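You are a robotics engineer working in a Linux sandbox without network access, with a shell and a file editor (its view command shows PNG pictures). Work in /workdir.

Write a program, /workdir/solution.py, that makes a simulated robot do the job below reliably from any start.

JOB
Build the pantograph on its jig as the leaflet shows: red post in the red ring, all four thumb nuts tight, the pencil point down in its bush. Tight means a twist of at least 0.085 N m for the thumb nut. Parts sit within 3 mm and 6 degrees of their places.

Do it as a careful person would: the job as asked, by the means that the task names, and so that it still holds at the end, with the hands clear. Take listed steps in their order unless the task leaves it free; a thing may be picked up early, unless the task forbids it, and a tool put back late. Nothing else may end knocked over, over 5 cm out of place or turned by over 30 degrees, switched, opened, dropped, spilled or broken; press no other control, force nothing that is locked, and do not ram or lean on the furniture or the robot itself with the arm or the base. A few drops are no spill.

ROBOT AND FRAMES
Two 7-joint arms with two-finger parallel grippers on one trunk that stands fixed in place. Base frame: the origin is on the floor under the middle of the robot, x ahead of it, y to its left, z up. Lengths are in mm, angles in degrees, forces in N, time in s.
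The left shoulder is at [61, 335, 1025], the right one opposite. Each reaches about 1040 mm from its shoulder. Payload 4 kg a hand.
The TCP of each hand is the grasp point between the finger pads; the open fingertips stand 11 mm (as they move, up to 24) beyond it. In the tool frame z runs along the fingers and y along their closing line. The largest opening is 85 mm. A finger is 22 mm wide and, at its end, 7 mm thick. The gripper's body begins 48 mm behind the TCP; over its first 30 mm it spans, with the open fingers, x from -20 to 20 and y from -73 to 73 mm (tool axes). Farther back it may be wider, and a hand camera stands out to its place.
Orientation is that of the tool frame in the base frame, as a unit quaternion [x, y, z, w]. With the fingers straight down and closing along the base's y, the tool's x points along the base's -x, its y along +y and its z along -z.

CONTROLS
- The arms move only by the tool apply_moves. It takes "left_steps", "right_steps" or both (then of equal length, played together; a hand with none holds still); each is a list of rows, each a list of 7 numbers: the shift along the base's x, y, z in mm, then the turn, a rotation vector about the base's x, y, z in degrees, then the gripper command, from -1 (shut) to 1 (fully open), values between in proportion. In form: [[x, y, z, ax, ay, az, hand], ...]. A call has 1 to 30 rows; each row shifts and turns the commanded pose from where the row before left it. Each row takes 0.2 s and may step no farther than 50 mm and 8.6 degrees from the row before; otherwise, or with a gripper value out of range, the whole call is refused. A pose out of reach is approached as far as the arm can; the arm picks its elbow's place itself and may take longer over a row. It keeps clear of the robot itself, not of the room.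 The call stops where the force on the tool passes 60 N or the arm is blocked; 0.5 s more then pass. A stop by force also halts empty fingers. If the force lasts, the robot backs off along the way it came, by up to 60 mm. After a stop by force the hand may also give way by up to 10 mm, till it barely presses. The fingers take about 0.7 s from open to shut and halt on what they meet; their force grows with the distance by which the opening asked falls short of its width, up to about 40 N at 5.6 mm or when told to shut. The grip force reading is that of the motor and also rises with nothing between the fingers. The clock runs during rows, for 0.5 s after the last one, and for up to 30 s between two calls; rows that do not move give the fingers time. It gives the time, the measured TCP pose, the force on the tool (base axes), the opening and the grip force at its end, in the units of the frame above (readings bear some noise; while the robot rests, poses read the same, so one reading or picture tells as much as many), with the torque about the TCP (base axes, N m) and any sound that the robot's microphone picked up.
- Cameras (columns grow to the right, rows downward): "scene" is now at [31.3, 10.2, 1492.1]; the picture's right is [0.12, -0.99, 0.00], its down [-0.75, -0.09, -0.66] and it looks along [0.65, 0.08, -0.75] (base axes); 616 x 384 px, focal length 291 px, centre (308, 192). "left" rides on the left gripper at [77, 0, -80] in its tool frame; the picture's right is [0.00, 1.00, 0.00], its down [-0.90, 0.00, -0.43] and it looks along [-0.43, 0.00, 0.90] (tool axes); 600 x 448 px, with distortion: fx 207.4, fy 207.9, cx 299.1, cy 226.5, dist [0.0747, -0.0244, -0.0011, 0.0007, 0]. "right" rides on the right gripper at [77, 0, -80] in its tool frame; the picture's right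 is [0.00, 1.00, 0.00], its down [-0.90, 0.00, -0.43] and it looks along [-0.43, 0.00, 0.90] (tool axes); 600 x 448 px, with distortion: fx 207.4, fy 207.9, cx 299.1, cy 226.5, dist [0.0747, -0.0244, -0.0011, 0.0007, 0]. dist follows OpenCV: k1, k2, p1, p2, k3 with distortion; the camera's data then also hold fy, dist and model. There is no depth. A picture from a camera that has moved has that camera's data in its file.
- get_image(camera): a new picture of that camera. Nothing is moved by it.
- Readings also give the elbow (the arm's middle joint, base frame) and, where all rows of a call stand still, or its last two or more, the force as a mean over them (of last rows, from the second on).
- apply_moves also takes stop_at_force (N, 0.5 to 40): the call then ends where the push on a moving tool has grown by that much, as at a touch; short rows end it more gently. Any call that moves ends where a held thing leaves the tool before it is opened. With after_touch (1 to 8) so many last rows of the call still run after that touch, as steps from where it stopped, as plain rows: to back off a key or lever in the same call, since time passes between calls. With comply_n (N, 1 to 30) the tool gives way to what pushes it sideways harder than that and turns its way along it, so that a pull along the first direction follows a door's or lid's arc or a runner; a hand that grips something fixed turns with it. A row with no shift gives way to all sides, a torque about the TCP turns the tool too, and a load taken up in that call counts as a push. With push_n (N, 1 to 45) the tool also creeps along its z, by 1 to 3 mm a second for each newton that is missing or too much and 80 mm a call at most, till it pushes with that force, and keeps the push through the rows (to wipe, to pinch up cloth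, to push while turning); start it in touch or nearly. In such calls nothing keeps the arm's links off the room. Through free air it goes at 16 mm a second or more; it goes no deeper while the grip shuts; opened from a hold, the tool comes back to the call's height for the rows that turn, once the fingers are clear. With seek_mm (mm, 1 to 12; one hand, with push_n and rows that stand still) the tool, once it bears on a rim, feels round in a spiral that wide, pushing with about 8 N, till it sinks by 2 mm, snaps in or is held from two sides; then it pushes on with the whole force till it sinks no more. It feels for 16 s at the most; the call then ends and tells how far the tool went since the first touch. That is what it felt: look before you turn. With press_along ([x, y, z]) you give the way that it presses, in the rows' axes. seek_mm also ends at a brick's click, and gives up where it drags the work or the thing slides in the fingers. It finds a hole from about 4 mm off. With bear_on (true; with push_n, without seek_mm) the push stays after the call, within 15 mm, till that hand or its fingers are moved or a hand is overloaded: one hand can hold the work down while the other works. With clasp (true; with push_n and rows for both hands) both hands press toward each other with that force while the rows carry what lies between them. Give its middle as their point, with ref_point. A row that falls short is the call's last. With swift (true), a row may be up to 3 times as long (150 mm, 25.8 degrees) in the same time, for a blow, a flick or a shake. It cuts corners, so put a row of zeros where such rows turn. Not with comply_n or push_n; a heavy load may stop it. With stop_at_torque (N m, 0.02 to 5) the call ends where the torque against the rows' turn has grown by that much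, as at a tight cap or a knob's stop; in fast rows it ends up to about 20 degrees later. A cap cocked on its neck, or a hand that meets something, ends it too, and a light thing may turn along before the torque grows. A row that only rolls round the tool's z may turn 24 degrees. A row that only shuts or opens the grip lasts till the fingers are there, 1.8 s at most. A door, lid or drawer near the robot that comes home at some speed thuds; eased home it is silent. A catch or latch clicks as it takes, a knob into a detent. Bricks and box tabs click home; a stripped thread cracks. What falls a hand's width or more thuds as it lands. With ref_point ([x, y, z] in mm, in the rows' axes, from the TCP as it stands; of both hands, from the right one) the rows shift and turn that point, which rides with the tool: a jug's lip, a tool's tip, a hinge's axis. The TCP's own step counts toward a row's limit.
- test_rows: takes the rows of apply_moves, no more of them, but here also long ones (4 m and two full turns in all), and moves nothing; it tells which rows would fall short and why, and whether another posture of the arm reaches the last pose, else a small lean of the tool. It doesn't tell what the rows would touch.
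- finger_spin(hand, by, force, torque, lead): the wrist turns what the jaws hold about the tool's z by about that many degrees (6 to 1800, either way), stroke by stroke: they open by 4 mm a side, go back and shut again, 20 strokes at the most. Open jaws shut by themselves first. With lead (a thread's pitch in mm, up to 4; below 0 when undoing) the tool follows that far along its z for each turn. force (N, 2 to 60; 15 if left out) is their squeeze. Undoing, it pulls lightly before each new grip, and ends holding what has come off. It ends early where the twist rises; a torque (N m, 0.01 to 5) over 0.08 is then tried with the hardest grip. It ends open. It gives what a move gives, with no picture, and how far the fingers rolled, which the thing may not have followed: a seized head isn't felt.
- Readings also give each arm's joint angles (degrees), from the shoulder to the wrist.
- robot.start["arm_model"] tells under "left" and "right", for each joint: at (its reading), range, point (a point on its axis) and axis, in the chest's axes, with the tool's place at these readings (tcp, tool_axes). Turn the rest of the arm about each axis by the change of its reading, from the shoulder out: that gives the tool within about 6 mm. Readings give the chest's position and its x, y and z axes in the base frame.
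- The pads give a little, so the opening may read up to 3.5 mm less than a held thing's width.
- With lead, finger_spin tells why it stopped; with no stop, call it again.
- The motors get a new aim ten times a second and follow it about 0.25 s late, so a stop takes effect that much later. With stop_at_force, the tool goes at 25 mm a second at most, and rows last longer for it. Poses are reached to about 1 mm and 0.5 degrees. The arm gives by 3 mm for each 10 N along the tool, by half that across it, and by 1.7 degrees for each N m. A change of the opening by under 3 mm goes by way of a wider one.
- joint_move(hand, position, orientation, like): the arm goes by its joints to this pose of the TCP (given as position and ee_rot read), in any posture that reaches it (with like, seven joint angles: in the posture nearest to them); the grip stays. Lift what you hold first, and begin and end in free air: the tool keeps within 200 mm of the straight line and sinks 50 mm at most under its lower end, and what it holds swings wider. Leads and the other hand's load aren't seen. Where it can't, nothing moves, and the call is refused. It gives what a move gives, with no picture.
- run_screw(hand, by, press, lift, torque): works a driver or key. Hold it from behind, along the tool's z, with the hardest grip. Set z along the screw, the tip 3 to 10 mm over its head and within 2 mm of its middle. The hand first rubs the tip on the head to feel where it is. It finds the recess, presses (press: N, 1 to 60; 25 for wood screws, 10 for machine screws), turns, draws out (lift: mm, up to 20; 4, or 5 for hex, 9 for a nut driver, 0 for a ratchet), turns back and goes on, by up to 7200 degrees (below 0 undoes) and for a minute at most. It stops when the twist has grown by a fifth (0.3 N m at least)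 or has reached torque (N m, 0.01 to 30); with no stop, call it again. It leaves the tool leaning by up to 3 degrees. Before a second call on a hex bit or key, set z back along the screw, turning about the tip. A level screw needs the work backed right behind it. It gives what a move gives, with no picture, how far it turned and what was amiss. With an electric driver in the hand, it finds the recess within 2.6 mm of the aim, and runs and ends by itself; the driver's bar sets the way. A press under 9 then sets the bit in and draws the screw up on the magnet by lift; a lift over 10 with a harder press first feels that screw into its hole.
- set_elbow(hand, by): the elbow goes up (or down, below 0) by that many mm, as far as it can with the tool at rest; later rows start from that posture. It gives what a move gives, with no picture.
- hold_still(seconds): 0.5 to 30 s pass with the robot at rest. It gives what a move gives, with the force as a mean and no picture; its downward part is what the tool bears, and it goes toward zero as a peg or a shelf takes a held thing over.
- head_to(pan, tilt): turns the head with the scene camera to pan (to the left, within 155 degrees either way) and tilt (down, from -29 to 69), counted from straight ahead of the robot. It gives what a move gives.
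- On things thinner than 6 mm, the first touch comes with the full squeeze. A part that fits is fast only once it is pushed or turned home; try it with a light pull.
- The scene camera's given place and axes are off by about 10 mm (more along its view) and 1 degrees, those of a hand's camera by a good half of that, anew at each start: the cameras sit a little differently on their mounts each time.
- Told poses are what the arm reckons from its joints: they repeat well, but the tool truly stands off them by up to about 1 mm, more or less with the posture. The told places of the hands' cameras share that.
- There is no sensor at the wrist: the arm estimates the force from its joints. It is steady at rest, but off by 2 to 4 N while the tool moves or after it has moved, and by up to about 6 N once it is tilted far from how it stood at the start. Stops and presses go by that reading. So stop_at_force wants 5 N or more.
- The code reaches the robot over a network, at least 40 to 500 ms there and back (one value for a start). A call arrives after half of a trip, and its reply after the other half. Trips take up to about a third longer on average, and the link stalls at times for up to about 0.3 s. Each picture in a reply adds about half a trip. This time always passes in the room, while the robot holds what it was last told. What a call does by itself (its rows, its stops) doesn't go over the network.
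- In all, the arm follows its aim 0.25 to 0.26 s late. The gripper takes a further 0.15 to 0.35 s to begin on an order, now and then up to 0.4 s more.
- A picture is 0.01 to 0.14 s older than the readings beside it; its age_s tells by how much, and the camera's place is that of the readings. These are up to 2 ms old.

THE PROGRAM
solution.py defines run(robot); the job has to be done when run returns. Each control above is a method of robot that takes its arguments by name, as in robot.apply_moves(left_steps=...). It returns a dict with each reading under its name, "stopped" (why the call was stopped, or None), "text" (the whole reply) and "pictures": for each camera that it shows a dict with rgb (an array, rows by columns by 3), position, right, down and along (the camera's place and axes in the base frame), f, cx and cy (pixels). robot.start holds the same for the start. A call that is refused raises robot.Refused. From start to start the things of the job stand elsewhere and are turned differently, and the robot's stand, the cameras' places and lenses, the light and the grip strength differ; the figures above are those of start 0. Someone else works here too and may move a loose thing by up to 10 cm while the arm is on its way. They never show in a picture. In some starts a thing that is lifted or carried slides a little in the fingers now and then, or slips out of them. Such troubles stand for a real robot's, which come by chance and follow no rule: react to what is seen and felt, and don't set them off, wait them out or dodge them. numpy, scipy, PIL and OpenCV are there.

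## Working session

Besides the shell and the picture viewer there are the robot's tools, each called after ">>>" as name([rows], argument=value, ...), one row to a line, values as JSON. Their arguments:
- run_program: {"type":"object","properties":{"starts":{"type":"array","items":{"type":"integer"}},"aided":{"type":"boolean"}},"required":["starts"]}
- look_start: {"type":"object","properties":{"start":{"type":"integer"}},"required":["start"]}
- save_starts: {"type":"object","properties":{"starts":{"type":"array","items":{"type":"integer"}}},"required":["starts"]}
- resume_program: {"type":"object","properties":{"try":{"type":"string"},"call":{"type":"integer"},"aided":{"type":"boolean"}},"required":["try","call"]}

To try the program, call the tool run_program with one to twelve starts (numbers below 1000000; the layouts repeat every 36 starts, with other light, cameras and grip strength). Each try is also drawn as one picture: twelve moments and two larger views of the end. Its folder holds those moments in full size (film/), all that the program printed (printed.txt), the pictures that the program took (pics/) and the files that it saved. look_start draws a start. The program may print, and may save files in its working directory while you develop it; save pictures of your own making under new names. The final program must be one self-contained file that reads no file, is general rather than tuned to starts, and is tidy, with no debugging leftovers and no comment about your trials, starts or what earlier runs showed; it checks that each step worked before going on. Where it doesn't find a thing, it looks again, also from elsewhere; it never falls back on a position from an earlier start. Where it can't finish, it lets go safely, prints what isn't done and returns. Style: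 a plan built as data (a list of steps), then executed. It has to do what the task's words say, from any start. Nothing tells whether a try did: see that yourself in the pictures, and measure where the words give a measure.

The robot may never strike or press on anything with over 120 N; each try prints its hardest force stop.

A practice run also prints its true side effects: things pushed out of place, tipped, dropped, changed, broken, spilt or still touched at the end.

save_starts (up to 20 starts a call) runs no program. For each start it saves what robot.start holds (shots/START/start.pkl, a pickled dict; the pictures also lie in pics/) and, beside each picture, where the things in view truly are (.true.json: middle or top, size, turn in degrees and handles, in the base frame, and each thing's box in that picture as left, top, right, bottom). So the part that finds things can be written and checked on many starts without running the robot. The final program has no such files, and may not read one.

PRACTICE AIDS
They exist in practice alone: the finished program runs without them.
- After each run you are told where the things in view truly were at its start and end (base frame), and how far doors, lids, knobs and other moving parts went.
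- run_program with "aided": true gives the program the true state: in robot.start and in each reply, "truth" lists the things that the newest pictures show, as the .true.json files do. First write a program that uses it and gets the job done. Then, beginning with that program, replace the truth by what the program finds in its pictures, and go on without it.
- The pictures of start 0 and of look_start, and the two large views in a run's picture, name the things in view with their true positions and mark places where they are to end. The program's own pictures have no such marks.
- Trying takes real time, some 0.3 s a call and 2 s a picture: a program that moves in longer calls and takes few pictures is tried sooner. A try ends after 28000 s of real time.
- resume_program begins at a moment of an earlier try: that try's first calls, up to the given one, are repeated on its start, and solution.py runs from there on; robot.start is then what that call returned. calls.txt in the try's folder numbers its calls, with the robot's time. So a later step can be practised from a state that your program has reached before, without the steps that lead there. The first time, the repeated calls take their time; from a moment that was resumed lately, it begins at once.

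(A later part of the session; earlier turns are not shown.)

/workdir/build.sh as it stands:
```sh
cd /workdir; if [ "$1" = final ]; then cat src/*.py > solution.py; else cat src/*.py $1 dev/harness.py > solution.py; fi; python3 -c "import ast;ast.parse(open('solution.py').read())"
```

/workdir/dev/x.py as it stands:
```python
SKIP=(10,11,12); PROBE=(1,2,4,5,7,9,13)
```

```bash
cd /workdir && cat src/f_find.py src/g_plan.py src/h_calib.py
```

```text
# ---------------------------------------------------------------- finding the parts

Search = namedtuple("Search", "shape colour stances most tries least")
FLAT, FREE = (6, 6, 3, 0.02, 0.02, 10), (4, 4, 4, 8, 8, 8)
GROUNDED, SEATED = (3, 3, 0.1, 0.02, 0.02, 4), (1.5, 1.5, 6, 3, 3, 3)
TWINS = {RED_POST: BLACK_POST, BUSH_BAR: LONG_BAR}
FLOORS = (TABLE, 0, 18)


def stances(tilts, period, step, supports, roll=0):
    """Ways in which a thing may rest: its orientation and the height of what bears it."""
    return [(turn(Z * yaw) @ turn(-X * tilt) @ turn(Z * roll), support)
            for tilt in tilts for yaw in range(0, period, step) for support in supports]


SEARCHES = [
    Search(BOARD, "brown", stances([0], 180, 4, [TABLE]), 1, 3, 0.4),
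    Search(LONG_BAR, "wood", stances([0], 180, 3, (TABLE, -4, 12)), 2, 4, 0.55),
    Search(SHORT_BAR, "wood", stances([0], 180, 5, (TABLE, -4, 12)), 2, 4, 0.55),
    Search(REST, "brown", stances([0], 180, 4, [TABLE]), 1, 3, 0.25),
    Search(NUT, "yellow", stances([0, 180], 1, 1, FLOORS) + stances([90], 360, 30, FLOORS), 4, 6, 0.5),
    Search(PENCIL, "yellow", stances([0], 1, 1, (TABLE + 5, 0)) + stances([90], 360, 6, FLOORS), 1, 4, 0.5),
    Search(BLACK_POST, "post", stances([0], 90, 30, FLOORS) + stances([90], 360, 20, FLOORS)
           + stances([52], 360, 20, [TABLE]) + stances([80], 360, 20, [TABLE], roll=45), 4, 60, 0.3),
]
LEANING = [stance for roll in (0, 30, 60) for stance in stances((35, 45, 57, 68, 80), 360, 15, [TABLE], roll)]


def mean_colours(views, points):
    """What the views together show at points, and their summed weight."""
    total, weights = 0, 1e-6
    for view in views:
        colours, weight = view.colours_at(points)
        total, weights = total + colours * weight[..., None], weights + weight
    return total / weights[..., None], weights


class Votes:
    """The colours that several views show at the points of a grid, layer by layer."""

    PITCH, RISE = 2.5, 4

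    def __init__(self, views, low, high):
        self.views, self.low, self.layers = views, np.array(low, float), {}
        self.grid = np.stack(np.meshgrid(*(np.arange(a, b, self.PITCH) for a, b in zip(low, high)), indexing="ij"), -1)

    def layer(self, z):
        number = round(z / self.RISE)
        if number not in self.layers:
            points = np.dstack([self.grid, np.full(self.grid.shape[:2], number * self.RISE)])
            self.layers[number] = mean_colours(self.views, points)[0].astype(np.float32)
        return self.layers[number]

    def mean_over(self, cells, offsets, channel):
        """The mean of a colour over a pattern of points, for the pattern set at each cell."""
        steps = np.round(offsets[:, :2] / self.PITCH).astype(int)
        total = 0
        for (dx, dy), z in zip(steps, offsets[:, 2]):
            rows, columns = (cells[:, 0] + dx).clip(0, len(self.grid) - 1), cells[:, 1] + dy
            total = total + self.layer(z)[rows, columns.clip(0, self.grid.shape[1] - 1), channel]
        return total / len(offsets)

    def guesses(self, search):
        """Poses at which the thing's colour fills its shape and ends at its outline, the likeliest first."""
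        channel, shape, found = COLOURS.index(search.colour), search.shape, []
        inside, around = shape.probes
        anchor = inside[np.argmin(np.linalg.norm(inside - inside.mean(0), axis=1))]
        for rotation, support in search.stances:
            heights = shape.corners @ rotation[2]
            pose = frame(Z * (support - heights.min()) - rotation @ anchor * [1, 1, 0], rotation)
            cells = np.argwhere(self.layer(carry(pose, anchor)[2])[..., channel] > 0.3)
            filled = self.mean_over(cells, carry(pose, inside), channel)
            cells, filled = cells[filled > 0.3], filled[filled > 0.3]
            if len(cells):
                beside = np.isinf(shape.entry(shape.middle + 1e4 * rotation[2], around))
                beside &= (around @ rotation[2] > heights.min()) & (around @ rotation[2] < heights.max() + 3)
                scores = filled - self.mean_over(cells, carry(pose, around[beside][:60]), channel)
                while scores.max() > 0.2:
                    best = np.argmax(scores)
                    found.append((scores[best], shifted(pose, [*self.grid[tuple(cells[best])], 0])))
                    scores[np.linalg.norm(cells - cells[best], axis=1) < max(5, shape.radius / 8)] = 0
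        return [Thing(shape, pose) for _, pose in sorted(found, key=lambda guess: -guess[0])]


def nearest_views(views, point, count):
    usable = [view for view in views if view.shows(view.project(point[None]))[0]]
    return sorted(usable, key=lambda view: np.linalg.norm(view.pose[:3, 3] - point))[:count]


def overlap(thing, other):
    """Whether two things would share much of their room."""
    if np.linalg.norm(thing.middle - other.middle) > thing.shape.radius + other.shape.radius:
        return False
    if thing.shape is other.shape and np.linalg.norm(thing.heart - other.heart) < 12.5:
        return True
    if other.distance(carry(thing.pose, thing.shape.top)[None])[0] < -3.5:
        return True
    return any((b.distance(carry(a.pose, a.shape.probes[0])) < 0).mean() > 0.15
               for a, b in ((thing, other), (other, thing)))


def on_table(point):
    return DESK.distance(level([point[:2]], TABLE - 15))[0] < 5 and LEAFLET.distance(point[None])[0] > 0


def near(thing, things):
    """The other things that may screen a thing."""
    return [other for other in things
            if other is not thing and other.distance(thing.middle[None])[0] < thing.shape.radius + 40]


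def best_of(fits):
    return max(fits, key=lambda found: found.score)


def lies_square(pose):
    """Whether a pose is upright or flat."""
    return abs(wrap(angle_between(pose[:3, 2], Z), 90)) < 1


def settle(shape, pose, views, screens):
    """Fit a thing; one that lies square is tilted only if a clear tilt agrees clearly better with the pictures."""
    flat = fit(shape, pose, views, FLAT, (5, 4, 3, 2, 1.5), screens)
    if flat.score < 0.2:
        return flat
    free = fit(shape, flat.pose, views, FREE, (4, 3, 2, 2, 1.5), screens)
    if not lies_square(pose):
        return best_of([flat, free, fit(shape, free.pose, views, FREE, (4, 3, 2, 2, 1.5), screens)])
    tilted = np.radians(angle_between(flat.pose[2, :3], free.pose[2, :3])) * shape.radius > 2
    return best_of([flat, free._replace(score=free.score - 0.06)]) if tilted else flat


def find(search, votes, known):
    """The things of one kind that the views show, other than the known ones; the likeliest first."""
    shape, groups, things = search.shape, [], []
    for guess in votes.guesses(search):
        group = next((group for group in groups if np.linalg.norm(group[0].heart - guess.heart) < 13), None)
        if (group is None or len(group) < search.tries) and on_table(guess.heart) \
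                and not any(overlap(guess, other) for other in known):
            groups.append([guess]) if group is None else group.append(guess)
    for group in groups:
        if len(things) > 1 + 3 * search.most or any(sure.score > 0.7 and overlap(group[0], sure) for sure in things):
            continue
        views, screens = nearest_views(votes.views, group[0].heart, 5), near(group[0], known)
        rough = sorted((fit(shape, guess.pose, views[:3], FLAT, (5, 3), screens) for guess in group),
                       key=lambda found: -found.score)
        if isinstance(shape, Bar) and rough[0].score > 0.4:
            rough = [best_of(fit(shape, rough[0].pose @ frame(X * slide), views, FLAT, (4, 2), screens)
                             for slide in range(-36, 37, 6))]
        settled = [Thing(shape, *settle(shape, found.pose, views, screens)[:2]) for found in rough[:4]]
        things.append(max(settled, key=lambda thing: thing.score - any(overlap(thing, other) for other in screens)))
    accepted = []
    for thing in sorted(things, key=lambda thing: -thing.score):
        if thing.score > search.least and not any(overlap(thing, other) for other in known + accepted):
            accepted.append(thing)
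    return [identify(thing, votes.views) for thing in accepted]


def identify(thing, views):
    """Tell the red post from the black ones, and the bar with the bush from the plain one."""
    def share(colour, points):
        return mean_colours(views, carry(thing.pose, points))[0][:, COLOURS.index(colour)].mean()

    if thing.shape is BLACK_POST and share("red", level(circle(6) * 3, 14)) > 0.3:
        thing.shape = RED_POST
    if thing.shape is LONG_BAR:
        ends = [share("yellow", level(circle(8) * 5.5 + [100 * end, 0], 15)) for end in (1, -1)]
        if max(ends) > 0.3:
            thing.shape, thing.pose = BUSH_BAR, thing.pose @ frame(rotation=turn(Z * 180 * np.argmax(ends)))
    return thing


# ---------------------------------------------------------------- planning how to grip and carry

# A pinch is a place for the pads, which close along y as turned by `rotation`: its middle and width, the x and z
# ranges of the face that the pads meet, a cost, and whether the grip is sure enough to set the part in.
Pinch = namedtuple("Pinch", "spot width face cost sure rotation", defaults=(0, True, np.eye(3)))
Kind = namedtuple("Kind", "name pinches symmetries rests askew", defaults=([],))
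Grips = namedtuple("Grips", "holds widths costs sure")
Move = namedtuple("Move", "cost thing arm hold width end final")

STEEPEST_LEAN = 58
PLAYS = {12: 0, 6: 1}  # by how much the fingers open beyond a part's width, and the cost of that
REGRIP_COST, RESCUE_COST, FUTILE = 3, 9, 100
SPARE_SPOTS = [(12, -50), (12, 50), (85, 0), (150, -85), (150, 85), (85, -100), (85, 110), (60, 165)]


def spins(count):
    return frame(rotation=turn(Z * np.arange(count)[:, None] * 360 / count))


def bar_kind(name, spots, symmetrical=True):
    pinches = [Pinch((x, 0, 3), 20, ((-8, 8), (-3, 3)), abs(x - spots[0]) / 25, True, turn(Z * yaw))
               for x in spots for yaw in ([0] if symmetrical else [0, 180])]
    flips = spun(spins(2), [0, 0, BAR_THICKNESS / 2], X * 180)
    return Kind(name, pinches, np.vstack([spins(2), flips]) if symmetrical else spins(1), [(0, 360, 15)])


def corner_pinch(skew, tilt):
    """A pinch of a post's body that is not square to its faces."""
    rotation = turn(X * skew) @ turn(Z * tilt)
    return Pinch((0, 0, 14), round(abs(rotation[:, 1]) @ [14, 14, 18]), ((-7, 7), (0, 0)),
                 abs(skew) / 40 + abs(tilt) / 8, False, rotation)


POST_PINCHES = [Pinch((0, 0, 14), 14, ((-7, 7), (-9, 9))),
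                Pinch((0, 0, 30), 7, ((0, 0), (-6, 5)), 0.5, False),
                Pinch((0, 0, 30), 7, ((0, 0), (-6, 5)), 1, False, turn(Z * 45))]
POST_ASKEW = [*(corner_pinch(skew, tilt) for skew in range(-48, 49, 12) for tilt in (0, -12, 12)),
              *(Pinch((0, 0, 22.75), 45, ((0, 0), (0, 0)), 1, False, turn(X * skew)) for skew in (75, 90, 105))]
KINDS = {
    RED_POST: Kind("red post", POST_PINCHES, spins(4), [(90, 360, 30)], POST_ASKEW),
    BLACK_POST: Kind("black post", POST_PINCHES, spins(4), [(90, 360, 30), (0, 90, 30)], POST_ASKEW),
    SHORT_BAR: bar_kind("short bar", (0, -20, 20)),
    LONG_BAR: bar_kind("plain long bar", (0, -20, 20, -45, 45)),
    BUSH_BAR: bar_kind("long bar with the bush", (35, 20, 50, 0, 70), symmetrical=False),
    NUT: Kind("thumb nut", [Pinch((0, 0, 6), 21, ((0, 0), (-4, 4.5)))], spins(24), [(0, 1, 1), (90, 360, 30)]),
    PENCIL: Kind("pencil", [Pinch((0, 0, 70), 7.8, ((0, 0), (-8, 8)))], spins(24), [(90, 360, 30)]),
}


@lru_cache(maxsize=None)
def grips(shape, askew=False):
    """Poses of the hand in a part's frame at which the pads bite well and nothing else of the hand meets the part."""
    found = []
    for pinch in KINDS[shape].pinches + KINDS[shape].askew * askew:
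        face = np.array([(x, 0, z) for x in np.linspace(*pinch.face[0], 9) for z in np.linspace(*pinch.face[1], 13)])
        fingers, body = hand_points(round(pinch.width + 3))[0], Shape(*hand_shape(round(pinch.width)).solids[4:])
        for rotation in turn(Y * np.arange(0, 360, 7.5)[:, None]):
            across, _, along = (face @ rotation).T
            front = np.average(across, weights=np.exp((along.min() - along) / 3))
            for aside, depth in product((0, -5, 5), (2.5, 3.5, 5, 6.5, 8, 10, 13)):
                bite = np.minimum(along.min() + depth - along, 11 - abs(across - front - aside)).max()
                hold = frame(pinch.spot, pinch.rotation @ rotation) \
                    @ frame([front + aside, 0, along.min() + depth - tip_reach(pinch.width)])
                if bite > 2.4 and shape.distance(carry(hold, fingers)).min() > 1 \
                        and body.distance(carry(inverse(hold), shape.cloud)).min() > 1:
                    found.append((hold, pinch.width, pinch.cost + (max(8 - bite, 0) / 3.5) ** 2, pinch.sure))
    return Grips(*map(np.array, zip(*found)))


def ease(arm, poses):
    """A cost for the arm's posture at each pose and a little above it; infinite beyond its reach."""
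    strain = np.maximum(arm.strain(poses), arm.strain(shifted(poses, Z * 45)))
    lean, roll = angle_between(poses[..., :3, 2], -Z), arm.posture(poses)[2]
    cost = 1.5 * strain ** 2 + (lean / 45) ** 2 + abs(roll) / 400
    return np.where((strain < 1) & (lean < STEEPEST_LEAN), cost, np.inf)


def opening(terrain, tools, width):
    """For each pose of the hand round a part: the cost of its best opening, and that opening."""
    costs = np.array([cost + terrain.crowding(tools, round(width + play)) for play, cost in PLAYS.items()])
    return costs.min(0), np.round(width + np.array(list(PLAYS)))[costs.argmin(0)]


def station_costs(arms, terrain, shape, table, poses, wanted=True, extra=0):
    """For each arm and wanted grip: the least cost of holding a part at one of some poses or their twins, and that
    pose."""
    twins = KINDS[shape].symmetries
    costs = np.full((len(arms), len(poses), len(twins), len(table.holds)), np.inf)
    poses = poses[:, None] @ twins
    which, twin, grip = np.nonzero((poses[..., 2, :3] @ table.holds[:, :3, 2].T < -0.5) & wanted)
    tools = poses[which, twin] @ table.holds[grip]
    cost = np.array([ease(arm, tools) for arm in arms])
    for width in set(table.widths):
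        chosen = np.isfinite(cost.min(0)) & (table.widths[grip] == width)
        cost[:, chosen] += opening(terrain, tools[chosen], width)[0]
    costs[:, which, twin, grip] = cost
    costs = (costs + np.reshape(extra, (-1, 1, 1))).reshape(len(arms), -1, len(table.holds))
    return costs.min(1), poses.reshape(-1, 4, 4)[costs.argmin(1)]


def spare_poses(shape, terrain):
    """Poses at which a part can be put down for a while, lying firmly and clear of other things."""
    poses = []
    for spot in SPARE_SPOTS:
        floor = -terrain.headroom(level([spot], 0), 0)[0]
        for tilt, period, step in KINDS[shape].rests:
            for rotation, _ in stances([tilt], period, step, [0]):
                lift = floor - (shape.corners @ rotation[2]).min()
                pose = frame([*(spot - (rotation @ shape.heart)[:2]), lift], rotation)
                if min(abs(floor), abs(floor - TABLE)) < 0.5 < 1 + terrain.headroom(carry(pose, shape.cloud), 8)[0]:
                    poses.append(pose)
    return np.reshape(poses, (-1, 4, 4))


def plan_move(arms, thing, terrain, goals, extra, regrips):
    """The cheapest first move on a thing's way to one of its goals, which cost `extra`.

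    It may be put down on the way so many times, to be gripped anew or by the other hand.
    """
    table = grips(thing.shape)
    costs_at = partial(station_costs, arms, terrain, thing.shape, table)
    (onward, ends), (picks, starts) = costs_at(goals, table.sure, extra), costs_at(thing.pose[None])
    via, wanted = np.full(onward.shape, -1), (regrips > 1) | np.isfinite(np.minimum(picks, onward).min(0))
    spares = spare_poses(thing.shape, terrain) if regrips and np.isfinite(picks.min()) else []
    stops = [costs_at(pose[None], wanted)[0] for pose in spares]
    for _ in range(regrips):
        remaining = [REGRIP_COST + (table.costs + stop + onward).min() for stop in stops]
        for number, (stop, rest) in enumerate(zip(stops, remaining)):
            via[stop + rest < onward], onward = number, np.minimum(onward, stop + rest)
    totals = table.costs + picks + onward
    best = np.unravel_index(np.argmin(totals), totals.shape)
    if via[best] >= 0:
        _, ends = costs_at(spares[via[best]][None], wanted)
    twin = inverse(thing.pose) @ starts[best]
    return Move(totals[best], thing, arms[best[0]], twin @ table.holds[best[1]], table.widths[best[1]],
                ends[best] @ inverse(twin), via[best] < 0)


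def plan_rescue(arms, thing, terrain):
    """A move that takes a thing out of a tight spot with any grip, however askew, and lays it in the open."""
    table = grips(thing.shape, True)
    picks, starts = station_costs(arms, terrain, thing.shape, table, thing.pose[None])
    totals = RESCUE_COST + table.costs + picks
    best = np.unravel_index(np.argmin(totals), totals.shape)
    hold = inverse(thing.pose) @ starts[best] @ table.holds[best[1]]
    return to_spare(Move(totals[best], thing, arms[best[0]], hold, table.widths[best[1]], thing.pose, False), terrain)


def to_spare(move, terrain):
    """The same grip, ending at the handiest spare pose; if there is none, where the thing came from."""
    shape = move.thing.shape
    ends = np.vstack([move.thing.pose[None], *(spare_poses(shape, terrain)[:, None] @ KINDS[shape].symmetries)])
    costs = ease(move.arm, ends @ move.hold) + opening(terrain, ends @ move.hold, move.width)[0]
    costs[0] = FUTILE
    return move._replace(cost=move.cost + costs.min(), end=ends[np.argmin(costs)], final=False)


def best_move(arms, terrains, part):
    """The best next move for any of the things that can become a part; each comes with the terrain round it."""
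    lifts = np.array((0, 2.5, 5) if part.shape.tone == "post" else (0,))
    goals, moves = shifted(part.pose, Z * lifts[:, None]), []
    for regrips in range(3):
        moves += [plan_move(arms, thing, terrain, goals, lifts / 4, regrips) for thing, terrain in terrains.items()]
        if min(move.cost for move in moves) < (regrips + 1) * (REGRIP_COST + 2):
            break
    if min(move.cost for move in moves) > RESCUE_COST:
        moves += [plan_rescue(arms, thing, terrain) for thing, terrain in terrains.items()]
    return min(moves, key=lambda move: move.cost)


Stroke = namedtuple("Stroke", "cost arm arc angle")
NUT_WIDTH, NUT_OPEN, NUT_LIGHT = 21, 28, 19


def plan_stroke(arms, terrain, nut):
    """The quickest way to turn a nut clockwise: an arm, the poses of its arc and the angle that they span."""
    strokes, axis = [], nut.pose[:3, 3]
    for arm in arms:
        for lean in (0, *range(8, 33, 4), *range(-8, -33, -4)):
            rotation = DOWN @ turn(Y * lean)
            pad_spot = [np.clip(-0.3 * lean, -7, 7), 0, tip_reach(NUT_WIDTH)]
            pose = frame(axis + Z * (3 + abs(lean) / 20) - rotation @ pad_spot, rotation)
            ring = spun(pose, axis, -Z * np.arange(0, 360, 4)[:, None])
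            costs = ease(arm, ring) + terrain.crowding(ring, NUT_OPEN)
            step = 8 if lean else 23
            for rows in range(4, 13):
                arcs = costs[(np.arange(90)[:, None] + np.arange(rows * step // 4 + 2)) % 90].max(1)
                arc = spun(ring[np.argmin(arcs)], axis, -Z * step * np.arange(rows + 1)[:, None])
                strokes.append(Stroke(arcs.min() + 25 * (rows + 5) / (rows * step), arm, arc, rows * step))
    return min(strokes, key=lambda stroke: stroke.cost)


# ---------------------------------------------------------------- finding the jig

CAMERA_PLACE, SIGHT_LINE = np.array([77, 0, -80]), turn(-Y * 15) @ Z
JIG_HEIGHT = 753.0
JIG_LOOKOUTS = [(640, 50), (560, 200), (560, -120), (720, 50)]
CALIBRATION_VIEWS = [(15, 180, 280), (15, 100, 200), (30, 60, 230), (40, 180, 200), (15, 260, 200), (8, 300, 240)]


def viewpoints(arm, target, distance, lean=15, roll=180, slant=0):
    """Poses from which the camera sees a point clear of the fingers, those nearest to the wish first.

    `slant` is how far to the side of the picture's middle the point is to be.
    """
    changes = np.array(list(product((0, -30, 30), range(-40, 41, 5), (0, -35, 35, -70, 70), (0, 25, 50))))
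    toward, lean, roll, distance = (changes + [heading(target - arm.shoulder), lean, roll, distance]).T[..., None]
    rotations, sight = pointing(toward, lean, roll), CAMERA_PLACE + distance * (turn(X * slant) @ SIGHT_LINE)
    poses = frame(target - np.einsum("nij,nj->ni", rotations, sight), rotations)
    strain = arm.strain(poses)
    order = np.argsort(strain + abs(changes) @ [1 / 50, 1 / 80, 1 / 80, 1 / 100])
    return poses[order[strain[order] < 0.9]]


def parked(arm):
    return inverse(arm.origin) @ frame([400, 400 * arm.side, 1000], pointing(0, 0, 180 + 60 * arm.side))


def find_jig(arm):
    """Look down from one place after another till a red patch proves to be the jig's ring."""
    for x, y in JIG_LOOKOUTS:
        lookout = viewpoints(arm, np.array([x, y, JIG_HEIGHT]), 340)[0]
        arm.glide(arm.rows(arm.sweep([lookout, lookout])))
        best = jig_in(arm.look(), x, y)
        if best and best.score > 0.55:
            return best.pose
    raise Trouble("the jig is not to be seen")


def jig_in(view, x, y):
    colours, valid, places = view.from_above((x - 250, y - 350), (x + 200, y + 350), JIG_HEIGHT, 1.5)
    redness = np.log((colours[..., 0] + 15) / (colours[..., 1] + 15))
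    redness = ndimage.gaussian_filter(redness, 0.7) - ndimage.median_filter(redness, 21)
    fits = [fit(JIG_MARKS, frame(middle, turn(Z * yaw)), [view], (10, 10, 10, 1, 1, 6), (10, 7, 5, 3, 2, 2))
            for middle, _, _ in blobs(ndimage.binary_fill_holes(valid & (redness > 0.12)), places, (250, 1500))
            for yaw in range(-16, 17, 8)]
    best = max(fits, key=lambda found: found.score * (found.count > 80), default=None)
    return best and best._replace(pose=upright(best.pose))


def upright(pose):
    return frame(pose[:3, 3], turn(Z * heading(pose[:3, 0])))


def balance(arm, views):
    """Take the jig's top for white."""
    flats = [view.from_above(*np.transpose(JIG_TOP), 0, 4) for view in views]
    colours = np.concatenate([colours[valid] for colours, valid, _ in flats])
    colours = colours[(colours.min(1) > 40) & (colours.max(1) < 240)]
    if len(colours) > 100:
        arm.white = arm.white * np.median(colours / colours.mean(1, keepdims=True), axis=0)


def adjust(arm, views, height_slack, reaches):
    """Correct the jig's frame and the camera's place on its mount, so that all views agree on the jig."""
    found = fit(JIG_MARKS, np.eye(4), views, (10, 10, height_slack, 1e-3, 1e-3, 3), reaches,
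                camera_slack=(6, 6, 12, 1, 1, 1))
    arm.move_origin(upright(found.pose))
    arm.camera_error = arm.camera_error @ found.camera_error
    return found.score
```

```bash
cd /workdir && cat src/i_bench.py src/j_job.py
```

```text
# ---------------------------------------------------------------- moving and looking at the bench

STATIONS = {"left": [(100, 40), (-20, 100), (90, 200), (90, 330)],
            "right": [(90, -60), (-20, -40), (10, -190), (30, -330), (160, -290), (150, -190)]}
HOVER, HIGHEST_LIFT = 45, 200
SEARCH_AREA = (-100, -520), (330, 580)
UNSEEN = [Thing(Shape(box((-67, 260), y, (TABLE, top), 1e3))) for y, top in (((-520, 580), 46), ((-520, -130), 75))]


def raised(pose, height):
    return shifted(pose, Z * max(height - pose[2, 3], 0))


def arch(heights):
    """The lowest line over some heights that never bends upward."""
    corners = [0]
    while corners[-1] < len(heights) - 1:
        rises = heights[corners[-1] + 1:] - heights[corners[-1]]
        corners.append(corners[-1] + 1 + np.argmax(rises / np.arange(1, len(rises) + 1)))
    return np.interp(np.arange(len(heights)), corners, heights[corners])


class Bench:
    """The arms, the things that lie loose (None while they have to be looked for) and the parts built in."""

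    def __init__(self, robot):
        self.link = Link(robot)
        self.arms = [Arm(self.link, name) for name in ("left", "right")]
        self.busy, self.loose, self.built, self.views, self.surveys = None, None, [], [], 0

    def things(self, without=None):
        return [thing for thing in (self.loose or []) + self.built if thing is not without]

    def terrain(self, without=None):
        return Terrain(self.things(without), unseen_room() if self.loose is None else bare_room())

    def use(self, arm):
        """Only one arm at a time works over the table."""
        if self.busy not in (arm, None):
            self.travel(self.busy, parked(self.busy), WIDEST)
        self.busy = arm

    def route(self, arm, goal, points, terrain):
        """Poses that arch over whatever stands in the way, no higher than needed; by way of the jig if need be."""
        start = arm.aim
        hub, limit = [20, 30 * arm.side, max(start[2, 3], goal[2, 3])], max(1.2, arm.strain(start) + 0.05)
        for margin, turns in product((8, 2), ([], [start[:3, :3], goal[:3, :3]], [pointing(0, 0, 180)])):
            path = np.array(arm.sweep([*(frame(hub, each) for each in turns), goal], 30))
            lifts = np.maximum(terrain.shortfall(path, points, margin), 0)
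            lifts[0] = lifts[0] if lifts[0] < HIGHEST_LIFT else HOVER  # what leans on a wall may slide up it
            path[:, 2, 3] = arch(path[:, 2, 3] + ndimage.maximum_filter1d(lifts, 3))
            if lifts.max() < HIGHEST_LIFT and arm.strain(path).max() < limit:
                return list(path)
        raise NoWay(f"the {arm.name} hand has no clear way")

    def travel(self, arm, goal, gap=None, move=None):
        """Up, across and down to a pose; `move` tells what the hand carries."""
        self.use(arm)
        arm.raise_elbow()
        gap = arm.gap if gap is None else gap
        points = np.vstack(hand_points(round(move.width if move else gap)))
        if move:
            points = np.vstack([points, carry(inverse(move.hold), move.thing.shape.cloud)])
        stops = self.route(arm, goal, points, self.terrain(move and move.thing))
        up = through([arm.aim, stops[0], stops[0]], 15) if stops[0][2, 3] > arm.aim[2, 3] + 1 else []
        down = through([stops[-1], stops[-1], goal], 15) if stops[-1][2, 3] > goal[2, 3] + 1 else []
        arm.glide(arm.rows(up) + arm.rows(through(stops) + down + [goal] * 2, gap))

    def look_at(self, arm, target, distance, lean=15, roll=180, slant=0):
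        poses = viewpoints(arm, np.asarray(target, float), distance, lean, roll, slant)
        for pose in poses[self.terrain().shortfall(poses, np.vstack(hand_points(round(WIDEST))), 15) < -8][:20]:
            with suppress(NoWay):
                self.travel(arm, pose, WIDEST)
                return arm.look()
        raise NoWay(f"the {arm.name} camera finds no place to look from")

    def locate_jig(self, jig, again=False):
        """Find the jig with the left camera, and then with both cameras more exactly."""
        left, right = self.arms
        if not again:
            self.busy = left
            right.glide(right.rows(right.sweep([parked(right)])))
        self.use(left)
        left.move_origin(inverse(left.origin))
        left.move_origin(find_jig(left))
        self.calibrate(left)
        right.move_origin(inverse(right.origin) @ left.origin)
        self.calibrate(right)

    def calibrate(self, arm):
        """Find the camera's error and the jig's frame from several views, and the jig's height by a touch."""
        views = [self.look_at(arm, JIG_MARKS.middle, distance, lean, roll)
                 for lean, roll, distance in CALIBRATION_VIEWS]
        adjust(arm, views, 8, (16, 12, 9, 6, 4, 3, 2, 2))
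        self.travel(arm, frame([15, 45 * arm.side, tip_reach(0) + 8], pointing(0, 0, 180)), 0)
        touched, height = arm.feel(-Z * 18, step=1.5), arm.pose[2, 3] - tip_reach(0)
        arm.move(shifted(arm.aim, Z * 20), step=10)
        if not touched or height > 6:
            raise Trouble("the jig's top was not felt where it was seen")
        arm.move_origin(frame(Z * height))
        if adjust(arm, views, 0.05, (4, 3, 2, 1.5, 1.5)) < 0.55:
            raise Trouble(f"the {arm.name} camera's pictures of the jig do not agree")
        balance(arm, views)
        self.views += views

    def know_table(self):
        if self.loose is None:
            self.survey()

    def survey(self):
        """Look over the whole table, each time from other places, and find all that is not built in."""
        aside = turn(Z * 140 * self.surveys) @ X * 25 * (self.surveys > 0)
        views, self.views, self.loose, self.surveys = self.views, [], None, self.surveys + 1
        for arm in sorted(self.arms, key=lambda arm: arm is not self.busy):
            views += [self.look_at(arm, level([spot], TABLE)[0] + aside, 250, 15, 180 + aside[1])
                      for spot in STATIONS[arm.name]]
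        votes, self.loose = Votes(views, *SEARCH_AREA), []
        for search in SEARCHES:
            wanted = search.most - sum(TWINS.get(part.shape, part.shape) is search.shape for part in self.built)
            found = find(search, votes, self.obstacles()) if wanted else []
            self.loose += self.sift(found, wanted, search, views) if search.colour == "post" else found[:wanted]
        for thing in self.loose:
            self.ground(thing, views)

    def sift(self, candidates, wanted, search, views):
        """Keep the likeliest posts; a doubtful or tilted one counts only as close pictures show it anew."""
        kept = []
        for number, thing in enumerate(candidates[:wanted + 3]):
            if len(kept) < wanted:
                known, plain = self.obstacles() + kept, angle_between(thing.pose[:3, 2], Z) < 1
                sure = lies_square(thing.pose) and thing.score > (0.45 if plain else 0.55)
                kept += [thing] if sure else self.look_closer(thing, search, views, known, kept + candidates[number:])
        return kept

    def look_closer(self, thing, search, views, known, unlisted):
        """What close pictures show where a thing seemed to be; on its way the hand also avoids some unlisted things."""
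        arm, close = self.arms[int(thing.middle[1] < 60)], []
        listed, self.loose = self.loose, self.loose + unlisted
        for lean, roll in ((20, 110), (35, 180), (20, 250)):
            with suppress(NoWay):
                close.append(self.look_at(arm, thing.middle, 160, lean, roll))
        self.loose = listed
        close += nearest_views(views, thing.middle, 4 - len(close))
        votes = Votes(close, thing.middle[:2] - 45, thing.middle[:2] + 45)
        found = find(search._replace(most=1, stances=search.stances + LEANING), votes, known)
        return [thing for thing in found[:1] if thing.score > 0.38]

    def ground(self, thing, views):
        """A thing rests on what is under it, which tells its height better than pictures do."""
        cloud = thing.cloud
        drop = self.terrain(thing).headroom(cloud[cloud[:, 2] < cloud[:, 2].min() + 1], 0)[0]
        if lies_square(thing.pose) and abs(drop) < 5:
            thing.pose = fit(thing.shape, shifted(thing.pose, -Z * drop), nearest_views(views, thing.middle, 5),
                             GROUNDED, (3, 2, 1.5), self.screens(thing)).pose

    def obstacles(self):
        return [JIG, *JIG_FITTINGS, *self.things()]

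    def screens(self, thing):
        return near(thing, self.obstacles())


@lru_cache(maxsize=None)
def unseen_room():
    return Terrain(UNSEEN, bare_room())


# ---------------------------------------------------------------- building

NUT_TRAVEL = 6.0  # from resting on the stud to seated, at a pitch of 1 mm
TIGHT = 0.12  # N m; leaves a margin for the noise of the reading


class Builder(Bench):
    """The skills that the plan calls."""

    def __init__(self, robot):
        super().__init__(robot)
        self.carried = None

    def choose_move(self, part):
        self.know_table()
        terrains = {thing: self.terrain(thing) for thing in self.loose if thing.shape is part.shape}
        if not terrains:
            raise Trouble(f"no loose {KINDS[part.shape].name} is to be seen")
        move = best_move(self.arms, terrains, part)
        if move.cost >= FUTILE:
            raise NoRoom(f"there is no room to grip the {KINDS[part.shape].name}")
        return move

    def pick(self, move):
        """Look once more from just above the thing, go down round it and shut the fingers."""
        arm, thing, name = move.arm, move.thing, KINDS[move.thing.shape].name
        terrain, tool = self.terrain(thing), thing.pose @ move.hold
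        hovers = np.array([tool @ frame(-Z * HOVER), shifted(tool, Z * HOVER)])
        gap = opening(terrain, tool[None], move.width)[1][0]
        hover = hovers[np.argmin(terrain.crowding(hovers, gap) + [0, 1])]
        self.travel(arm, hover, gap)
        if not self.confirm(thing, arm.look()):
            if not self.confirm(thing, self.look_at(arm, thing.middle, 150 + thing.shape.radius / 2)):
                raise Trouble(f"the {name} is no longer where it was")
            self.travel(arm, hover, gap)
        tool = thing.pose @ move.hold
        arm.move(raised(tool, arm.aim[2, 3]), step=15)
        arm.move(shifted(tool, Z * 22), step=10, rest=1)
        if arm.feel(-Z * 22, 8, 4):
            if arm.aim[2, 3] > tool[2, 3] + 2:
                raise Trouble(f"the fingers met something over the {name}")
            arm.move(shifted(arm.aim, Z * 0.7))
        arm.grip(0)
        self.check_held(move)
        self.carried = move

    def confirm(self, thing, view):
        """Whether a picture shows a thing where it was thought to lie; if so, it also tells the place more exactly."""
        found = fit(thing.shape, thing.pose, [view], GROUNDED, (6, 4, 3, 2, 1.5), self.screens(thing))
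        if found.score < 0.33 or np.linalg.norm(carry(found.pose, thing.shape.heart) - thing.heart) > 5:
            return False
        thing.pose = found.pose
        return True

    @staticmethod
    def check_held(move):
        """On the way to its place a part has to be held by the very faces that were meant."""
        if not (move.width - 2.2 if move.final else EMPTY) < move.arm.width < move.width + 2.2:
            raise Trouble(f"the {KINDS[move.thing.shape].name} is not rightly between the fingers")

    def put(self, move):
        """Carry the thing to the end of a move, lower it by feel and let go."""
        arm, thing, tool = move.arm, move.thing, move.end @ move.hold
        terrain = self.terrain(thing)
        above = 7 + max(0, -terrain.headroom(carry(move.end, thing.shape.cloud), 5)[0])
        self.travel(arm, shifted(tool, Z * above), move=move)
        self.check_held(move)
        arm.look()
        arm.move(shifted(tool, Z * above), rest=1)
        beyond, leeway = (4, 1.2) if thing.shape is NUT else (0.5, 3)
        if arm.feel(-Z * (above + beyond), 7) and move.final and arm.aim[2, 3] > tool[2, 3] + leeway:
            arm.seek(3)
            if arm.aim[2, 3] > tool[2, 3] + leeway and thing.shape is not NUT:  # a nut may have caught its thread
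                raise Trouble(f"the {KINDS[thing.shape].name} does not go in")
        self.carried, thing.pose = None, move.end
        arm.grip(opening(terrain, tool[None], move.width)[1][0])
        arm.move(shifted(arm.aim, Z * HOVER), step=9, rest=2)

    def offset(self, part, arm):
        """How far from its place slanting views from both sides show a part; infinite if it is not there."""
        views = [self.look_at(arm, part.middle, 170 + part.shape.radius / 2, slant=slant) for slant in (-35, 35)]
        found = best_of(fit(part.shape, shifted(part.pose, Z * lift), views, SEATED, (5, 4, 3, 2, 1.5),
                            near(part, [JIG, *JIG_FITTINGS, *self.built])) for lift in (0, 6, 12))
        shifts = carry(found.pose, part.shape.corners) - carry(part.pose, part.shape.corners)
        return np.linalg.norm(shifts, axis=1).mean() if found.score > 0.42 else np.inf

    def set_in(self, part, again=False):
        """Bring a part to its place and see that it sits there."""
        if not (again and self.offset(part, self.busy) < 3):
            for _ in range(4):
                move = self.choose_move(part)
                self.pick(move)
                self.put(move)
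                if move.final:
                    break
            if not move.final or self.offset(part, move.arm) > 3:
                raise Trouble(f"the {KINDS[part.shape].name} does not sit in its place")
            self.loose.remove(move.thing)
        self.built.append(part)

    def fasten(self, nut, again=False):
        """Set a thumb nut on its stud, run it down and tighten it."""
        self.built = [part for part in self.built if part is not nut]
        halfway = Thing(NUT, shifted(nut.pose, Z * NUT_TRAVEL / 2))
        if not (again and self.offset(halfway, self.busy) < NUT_TRAVEL):
            self.set_in(Thing(NUT, shifted(nut.pose, Z * NUT_TRAVEL)))
            self.built.pop()
        self.built.append(nut)
        self.screw(nut)

    def screw(self, nut):
        """Run a nut down with a light grip, which slips on a seated nut, and then tighten it."""
        self.know_table()
        cost, arm, arc, angle = plan_stroke(self.arms, self.terrain(nut), nut)
        if cost > FUTILE:
            raise NoRoom("there is no room to turn the thumb nut")
        self.travel(arm, shifted(arc[0], Z * 24), NUT_OPEN)
        arm.look()
        arm.move(shifted(arc[0], Z * 24))
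        if arm.feel(-Z * 24, 8, 4):
            raise Trouble("the fingers met something over the thumb nut")
        for turns in (NUT_TRAVEL + 0.4, 1.5, 1.5, 3):
            try:
                for _ in range(int(np.ceil(turns * 360 / angle))):
                    arm.glide(arm.rows(arc, NUT_LIGHT) + arm.rows(arc[::-1], NUT_OPEN))
            except Slipped:
                rewind(arm, arc)
            tight = any(self.tighten(arm, nut) > TIGHT for _ in range(4))
            rewind(arm, arc)
            if tight:
                break
        arm.move(shifted(arm.aim, Z * HOVER), step=9)
        if not tight or self.offset(nut, arm) > 3:
            raise Trouble("the thumb nut does not come tight on its seat")

    def tighten(self, arm, nut):
        """Turn on a little with the hardest grip; the twist is what the wrist sheds as the fingers open."""
        def torque():
            first = arm.read("torque")[2]
            self.link.call("hold_still", seconds=0.5)
            return (first + arm.read("torque")[2]) / 2

        if abs(arm.grip(0) - NUT_WIDTH) > 2.2:
            raise Trouble("the thumb nut is not between the fingers")
        with suppress(Slipped):
            arm.glide(arm.rows(spun(arm.aim, nut.middle, -Z * [[3], [6], [8]])))
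        loaded = torque()
        arm.grip(NUT_OPEN)
        return loaded - torque()

    def recover(self):
        """After a trouble: put down what is held, lift the hand clear and forget where things lay."""
        arm, move = self.busy, self.carried
        if move and arm.grip(0) > EMPTY:
            try:
                self.put(to_spare(move._replace(width=round(arm.width)), self.terrain(move.thing)))
            except Trouble:
                if arm.grip(0) > EMPTY:
                    arm.feel(-Z * (arm.aim[2, 3] - TABLE), 7, 4)
        self.carried, self.loose = None, None
        arm.grip(min(max(arm.gap, arm.width + 6), WIDEST))
        arm.move(raised(arm.aim, min(arm.aim[2, 3] + HOVER, 120)), step=9)


def rewind(arm, arc):
    """Open the fingers and go back along an arc to its beginning."""
    reached = np.argmin(np.linalg.norm(arc - arm.aim, axis=(1, 2)))
    arm.glide(arm.rows([arm.aim, *through([arm.aim, arc[reached]]), *arc[reached::-1]], NUT_OPEN))


# ---------------------------------------------------------------- the plan

def post_at(shape, joint):
    return Thing(shape, frame([*JOINTS[joint], -14]))


def bar_between(shape, start, end, height):
    return Thing(shape, frame([*np.add(start, end) / 2, height], turn(Z * heading(np.subtract(end, start)))))


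Task = namedtuple("Task", "words skill part")
LOWER, UPPER = 10, 16

# The steps of the leaflet. Within a step the order of the tasks is free.
PLAN = [
    [Task("find the jig", Builder.locate_jig, JIG)],
    [Task("set the red post in the red ring", Builder.set_in, post_at(RED_POST, "ring")),
     *(Task(f"set a black post in the {joint} pocket", Builder.set_in, post_at(BLACK_POST, joint))
       for joint in ("far", "left", "right"))],
    [Task("lay the plain long bar on the pivot, the left post and the far post", Builder.set_in,
          bar_between(LONG_BAR, PIVOT, JOINTS["far"], LOWER)),
     Task("lay a short bar on the red post and the right post", Builder.set_in,
          bar_between(SHORT_BAR, JOINTS["ring"], JOINTS["right"], LOWER))],
    [Task("lay a short bar on the red post and the left post", Builder.set_in,
          bar_between(SHORT_BAR, JOINTS["ring"], JOINTS["left"], UPPER)),
     Task("lay the long bar with the bush on the far post and the right post", Builder.set_in,
          bar_between(BUSH_BAR, JOINTS["far"], BUSH, UPPER))],
    [Task(f"screw a thumb nut tight on the {joint} post", Builder.fasten, Thing(NUT, frame([*place, 23])))
     for joint, place in JOINTS.items()],
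    [Task("set the pencil in the bush, point down", Builder.set_in, Thing(PENCIL, frame([*BUSH, 0])))],
]
ATTEMPTS = 8


def carry_out(builder, step):
    """Try each task of a step till its check says that it is done; return those that are not."""
    todo, troubles = list(step), Counter()
    while todo and troubles[todo[0]] < ATTEMPTS:
        task = todo[0]
        try:
            if troubles[task]:
                builder.recover()
            task.skill(builder, task.part, again=troubles[task] > 0)
            todo.pop(0)
        except Trouble as trouble:
            print(f"Trying to {task.words}: {trouble}.")
            troubles[task] += 1
            if isinstance(trouble, NoRoom):
                todo.append(todo.pop(0))
    return todo


def run(robot):
    builder, undone = Builder(robot), []
    for step in PLAN:
        undone += step if undone else carry_out(builder, step)
    try:
        if undone:
            builder.recover()
        builder.use(None)
    except Trouble as trouble:
        print(f"Taking the hands away: {trouble}.")
    print(f"Not done: {'; '.join(task.words for task in undone)}." if undone else "The pantograph is built.")
```

```bash
cd /workdir && cat dev/harness.py dev/sub.py dev/slips.py dev/u1.py; ls runs
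```

```text
# ======== dev harness
import pickle, time, traceback, sys
np.set_printoptions(precision=2,suppress=True,linewidth=200)
T0=time.time()
_LOG=open('log.txt','w')
def log(*a):
    _LOG.write(' '.join(map(str,a))+'\n'); _LOG.flush()
class Spy:
    def __init__(s,r):
        s._r=r; s.start=r.start; s.Refused=r.Refused; s.n=0; s.extra=None; s.rec=[]; s.notes=[]; s.truth=r.start.get('truth'); s.last=r.start
    def __getattr__(s,k):
        f=getattr(s._r,k)
        def g(**kw):
            s.n+=1
            try: L=f(**kw)
            except s.Refused as e:
                log(f'  #{s.n} {k} REFUSED',e); raise
            if L.get('truth'): s.truth=L['truth']
            s.rec.append((k,kw,{a:({c:{x:y for x,y in p.items() if x!='rgb'} for c,p in b.items()} if a=='pictures' else b) for a,b in L.items()}))
            if 'left_position' in L:
                s.last=L
                h=kw.get('hand') or ('left' if 'left_steps' in kw else 'right' if 'right_steps' in kw else getattr(s,'h','left')); s.h=h
                R=Rotation.from_quat(L[h+'_ee_rot']).as_matrix(); sw,tw=swing_twist(R)
                extra=[l[:150].replace('the commanded pose','').replace('the force on the tool changed by as much as was asked','FORCE').replace('now lies on the row\'s line, as far along as the tool got','') for l in L['text'].split('\n') if not l.startswith(('time_s','left_','right_','chest','head','left j','right j'))]
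                log(f'  #{s.n} {k[:5]} {h[0]} t{L["time_s"]} T{time.time()-T0:.0f}',L[h+'_position'],'sw %.1f %.1f tw %.1f'%(sw[0],sw[1],tw),'F',L[h+'_contact_force'],'Tz %.2f'%np.dot(L[h+'_torque'],R[:,2]),'w',L[h+'_gripper_width'],L[h+'_gripper_force'],'j7',L[h+'_joint angles'][6],*extra)
            elif k=='get_image':
                c=kw['camera']; p=L['pictures'][c]
                cv2.imwrite(f'p{s.n:04d}_{c}.png',p['rgb'][...,::-1]); log(f'  #{s.n} pic {c}')
            else: log(f'  #{s.n} {k}',L['text'][:200])
            return L
        return g
    def dump(s): pickle.dump(dict(start=s.start,rec=s.rec,extra=s.extra,notes=s.notes),open('rec.pkl','wb'))
def show_truth(spy,cam,word,near=None):
    for t in spy.get_image(camera=cam)['truth']:
        if word in t['name'] and (near is None or np.hypot(*(np.array(t['centre'][:2])-near[:2]))<25): log('   T',t['name'],t['centre'],t['yaw'],t['tilt'],t['foot_top_z'])
NAMES={v:k for k,v in list(globals().items()) if isinstance(v,Shape)}
def vec(p): return np.r_[p[:3,3],turn_of(p[:3,:3])]
def note(kind,**k): SPY.notes.append((SPY.n,kind,k))
def th_desc(t): return f'{NAMES.get(t.shape)} {t.score:.2f} {t.middle.round(1)} tilt {angle_between(t.pose[:3,2],Z):.0f}'
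def wrap_method(cls,name,before=None,after=None):
    f=getattr(cls,name)
    def g(self,*a,**k):
        if before: before(self,*a,**k)
        r=f(self,*a,**k)
        if after: after(r,self,*a,**k)
        return r
    setattr(cls,name,g)
def mv(kind):
    def f(self,m):
        log(kind.upper(),th_desc(m.thing),m.arm.name,f'cost {m.cost:.1f} w{m.width} final {m.final} tool',(m.thing.pose@m.hold)[:3,3],'->',(m.end@m.hold)[:3,3],'lean %.0f>%.0f'%tuple(angle_between((p@m.hold)[:3,2],-Z) for p in (m.thing.pose,m.end)))
        note(kind,shape=NAMES[m.thing.shape],pose=m.thing.pose,hold=m.hold,end=m.end,arm=m.arm.name,final=m.final,width=m.width,things=[(NAMES[t.shape],t.pose) for t in self.things(m.thing)])
    return f
wrap_method(Builder,'pick',mv('pick')); wrap_method(Builder,'put',mv('put'))
def _cal(r,self,arm):
    log('CAL',arm.name,arm.origin[:3,3],heading(arm.origin[:3,0]),vec(arm.camera_error),arm.white)
    SPY.extra={a.name:(a.origin,a.camera_error,a.white) for a in self.arms}
wrap_method(Builder,'calibrate',None,_cal)
def _sv(r,self):
    for t in self.loose: log('  SEEN',th_desc(t))
    note('survey',things=[(NAMES[t.shape],t.pose,t.score) for t in self.loose],built=[(NAMES[t.shape],t.pose) for t in self.built])
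wrap_method(Builder,'survey',lambda s:(log('SURVEY'),note('survey0')),_sv)
wrap_method(Builder,'look_closer',lambda s,t,*a:log('CLOSER',th_desc(t)))
wrap_method(Builder,'offset',None,lambda r,s,p,a:(log('OFFSET',NAMES[p.shape],round(r,2),'fit',round(LASTBEST[0].score,2),vec(inverse(p.pose)@LASTBEST[0].pose)),note('offset',shape=NAMES[p.shape],pose=p.pose,r=r,built=[(NAMES[t.shape],t.pose) for t in s.built])))
wrap_method(Builder,'tighten',None,lambda r,*a:log('TWIST',round(r,2)))
wrap_method(Builder,'screw',lambda s,n:log('SCREW',n.pose[:3,3]))
wrap_method(Arm,'feel',None,lambda r,s,*a,**k:log('   felt',r,s.aim[:3,3]))
wrap_method(Arm,'seek',None,lambda r,s,*a,**k:log('   SEEK',s.aim[:3,3]))
LASTBEST=[None]; _best_of=best_of
def best_of(f): LASTBEST[0]=_best_of(f); return LASTBEST[0]
_fit=fit
def fit(model,pose,views,*a,**k):
    r=_fit(model,pose,views,*a,**k)
    if len(views)==1 and model in NAMES and sys._getframe(1).f_code.co_name in('confirm','put','check_grip'): log('   FIT',sys._getframe(1).f_code.co_name,round(r.score,2),r.count,carry(r.pose,model.middle)-carry(pose,model.middle),turn_of(r.pose[:3,:3]@pose[:3,:3].T))
    return r
STATES=[]
_carry_out=carry_out
def carry_out(b,step):
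    r=_carry_out(b,step); SPY.dump(); return r
ALL=[t for st in PLAN for t in st]
def spied(task):
    def skill(b,part,again=False):
        k=[t.words for t in ALL].index(task.words); log('TASK',k,task.words,'AGAIN'*again)
        note('state',step=k,again=again,arms={a.name:dict(origin=a.origin,camera_error=a.camera_error,white=a.white,aim=a.aim,gap=a.gap,shoulder=a.shoulder) for a in b.arms},busy=b.busy and b.busy.name,
             loose=b.loose and [(NAMES[t.shape],t.pose,t.score) for t in b.loose],built=[(NAMES[t.shape],t.pose) for t in b.built],surveys=b.surveys)
        if k in PROBE and not again: log('EMPTY'); b.offset(part,b.busy)
        task.skill(b,part,again=again)
    return task._replace(skill=skill)
PLAN=[[spied(t) for t in st if ALL.index(t) not in globals().get('SKIP',())] for st in PLAN]
PROBE=globals().get('PROBE',())
_print=print
def print(*a): _print(f'[{SPY.n}]',a[0][-70:]); log('PRINT',*a)
_run=run
def run(robot):
    global SPY
    SPY=Spy(robot)
    try: _run(SPY)
    except Exception:
        log(traceback.format_exc()); _print('CRASH',traceback.format_exc()[-600:])
    finally: SPY.dump()
def sub(f,a,b,n=1):
    f='/workdir/'+(f if '/' in f else 'src/'+f)
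    s=open(f).read(); assert s.count(a)>=1,(f,a); assert n!=1 or s.count(a)==1,(f,a,s.count(a)); open(f,'w').write(s.replace(a,b))
def span(f,a,b,new):
    f='/workdir/'+(f if '/' in f else 'src/'+f)
    s=open(f).read(); i=s.index(a); j=s.index(b,i) if b else len(s); open(f,'w').write(s[:i]+new+s[j:])
"""deviation of the held thing (truth) from where the program thinks it is, at the hover picture of each put; tool frame"""
exec(open('dev/off.py').read())
for d in sys.argv[1:]:
    A,V=load_run(d); r=load(d+'/rec.pkl'); out=[]
    for n,k,o in r['notes']:
        if k!='put': continue
        v=next((v for v in V if v.n>n),None)
        if v is None or v.n>n+7 or not v.truth: continue
        S=globals()[o['shape']]; W=v.arm.origin@v.tool; P=W@inverse(o['hold']); c=carry(P,S.middle)
        word={'RED_POST':'red','BLACK_POST':'black','NUT':'nut','PENCIL':'pencil'}.get(o['shape'],' bar')
        T=[t for t in v.truth if word in t['name']]
        if not T: continue
        t=min(T,key=lambda t:np.linalg.norm(t['centre']-c)); e=(t['centre']-c)
        dt=t['tilt']-angle_between(P[:3,2],Z); dy=wrap(t['yaw']-heading(P[:3,0]),90) if 'BAR' in o['shape'] else 0
        if np.linalg.norm(e)>2.2 or abs(dt)>2.5 or abs(dy)>1.5: out.append(f'\n    {v.n}:{o["shape"]} base {e.round(1)} tool {(e@W[:3,:3]).round(1)} dtilt {dt:.0f} dyaw {dy:.0f} lean {angle_between(W[:3,2],-Z):.0f} final {o["final"]} w {v.gap}')
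    print(d,*out)
exec(open('dev/off.py').read())
d=sys.argv[1]; A,V=load_run(d)
lo,hi=int(sys.argv[2]),int(sys.argv[3]); word=sys.argv[4]
for v in V:
    if lo<=v.n<=hi:
        for t in v.truth:
            if word in t['name']: print(v.n,v.arm.name,t['name'],t['centre'],t['yaw'],t['tilt'],t.get('foot_top_z'))
002_start1
004_start0
005_start0
006_start0
007_start0
008_start0
009_start0
010_start0
011_start0
012_start0
013_start0
014_start15
014_start19
014_start20
014_start24
014_start28
014_start3
014_start6
014_start9
015_start0
015_start19
015_start3
015_start9
016_start0
016_start12
016_start17
016_start23
016_start4
016_start9
017_start39
017_start40
017_start42
017_start44
017_start45
017_start48
017_start51
017_start52
017_start53
017_start59
018_start40
```

```bash
cd /workdir && bash build.sh dev/x.py && wc solution.py
```

```text
 1685  9815 83892 solution.py
```

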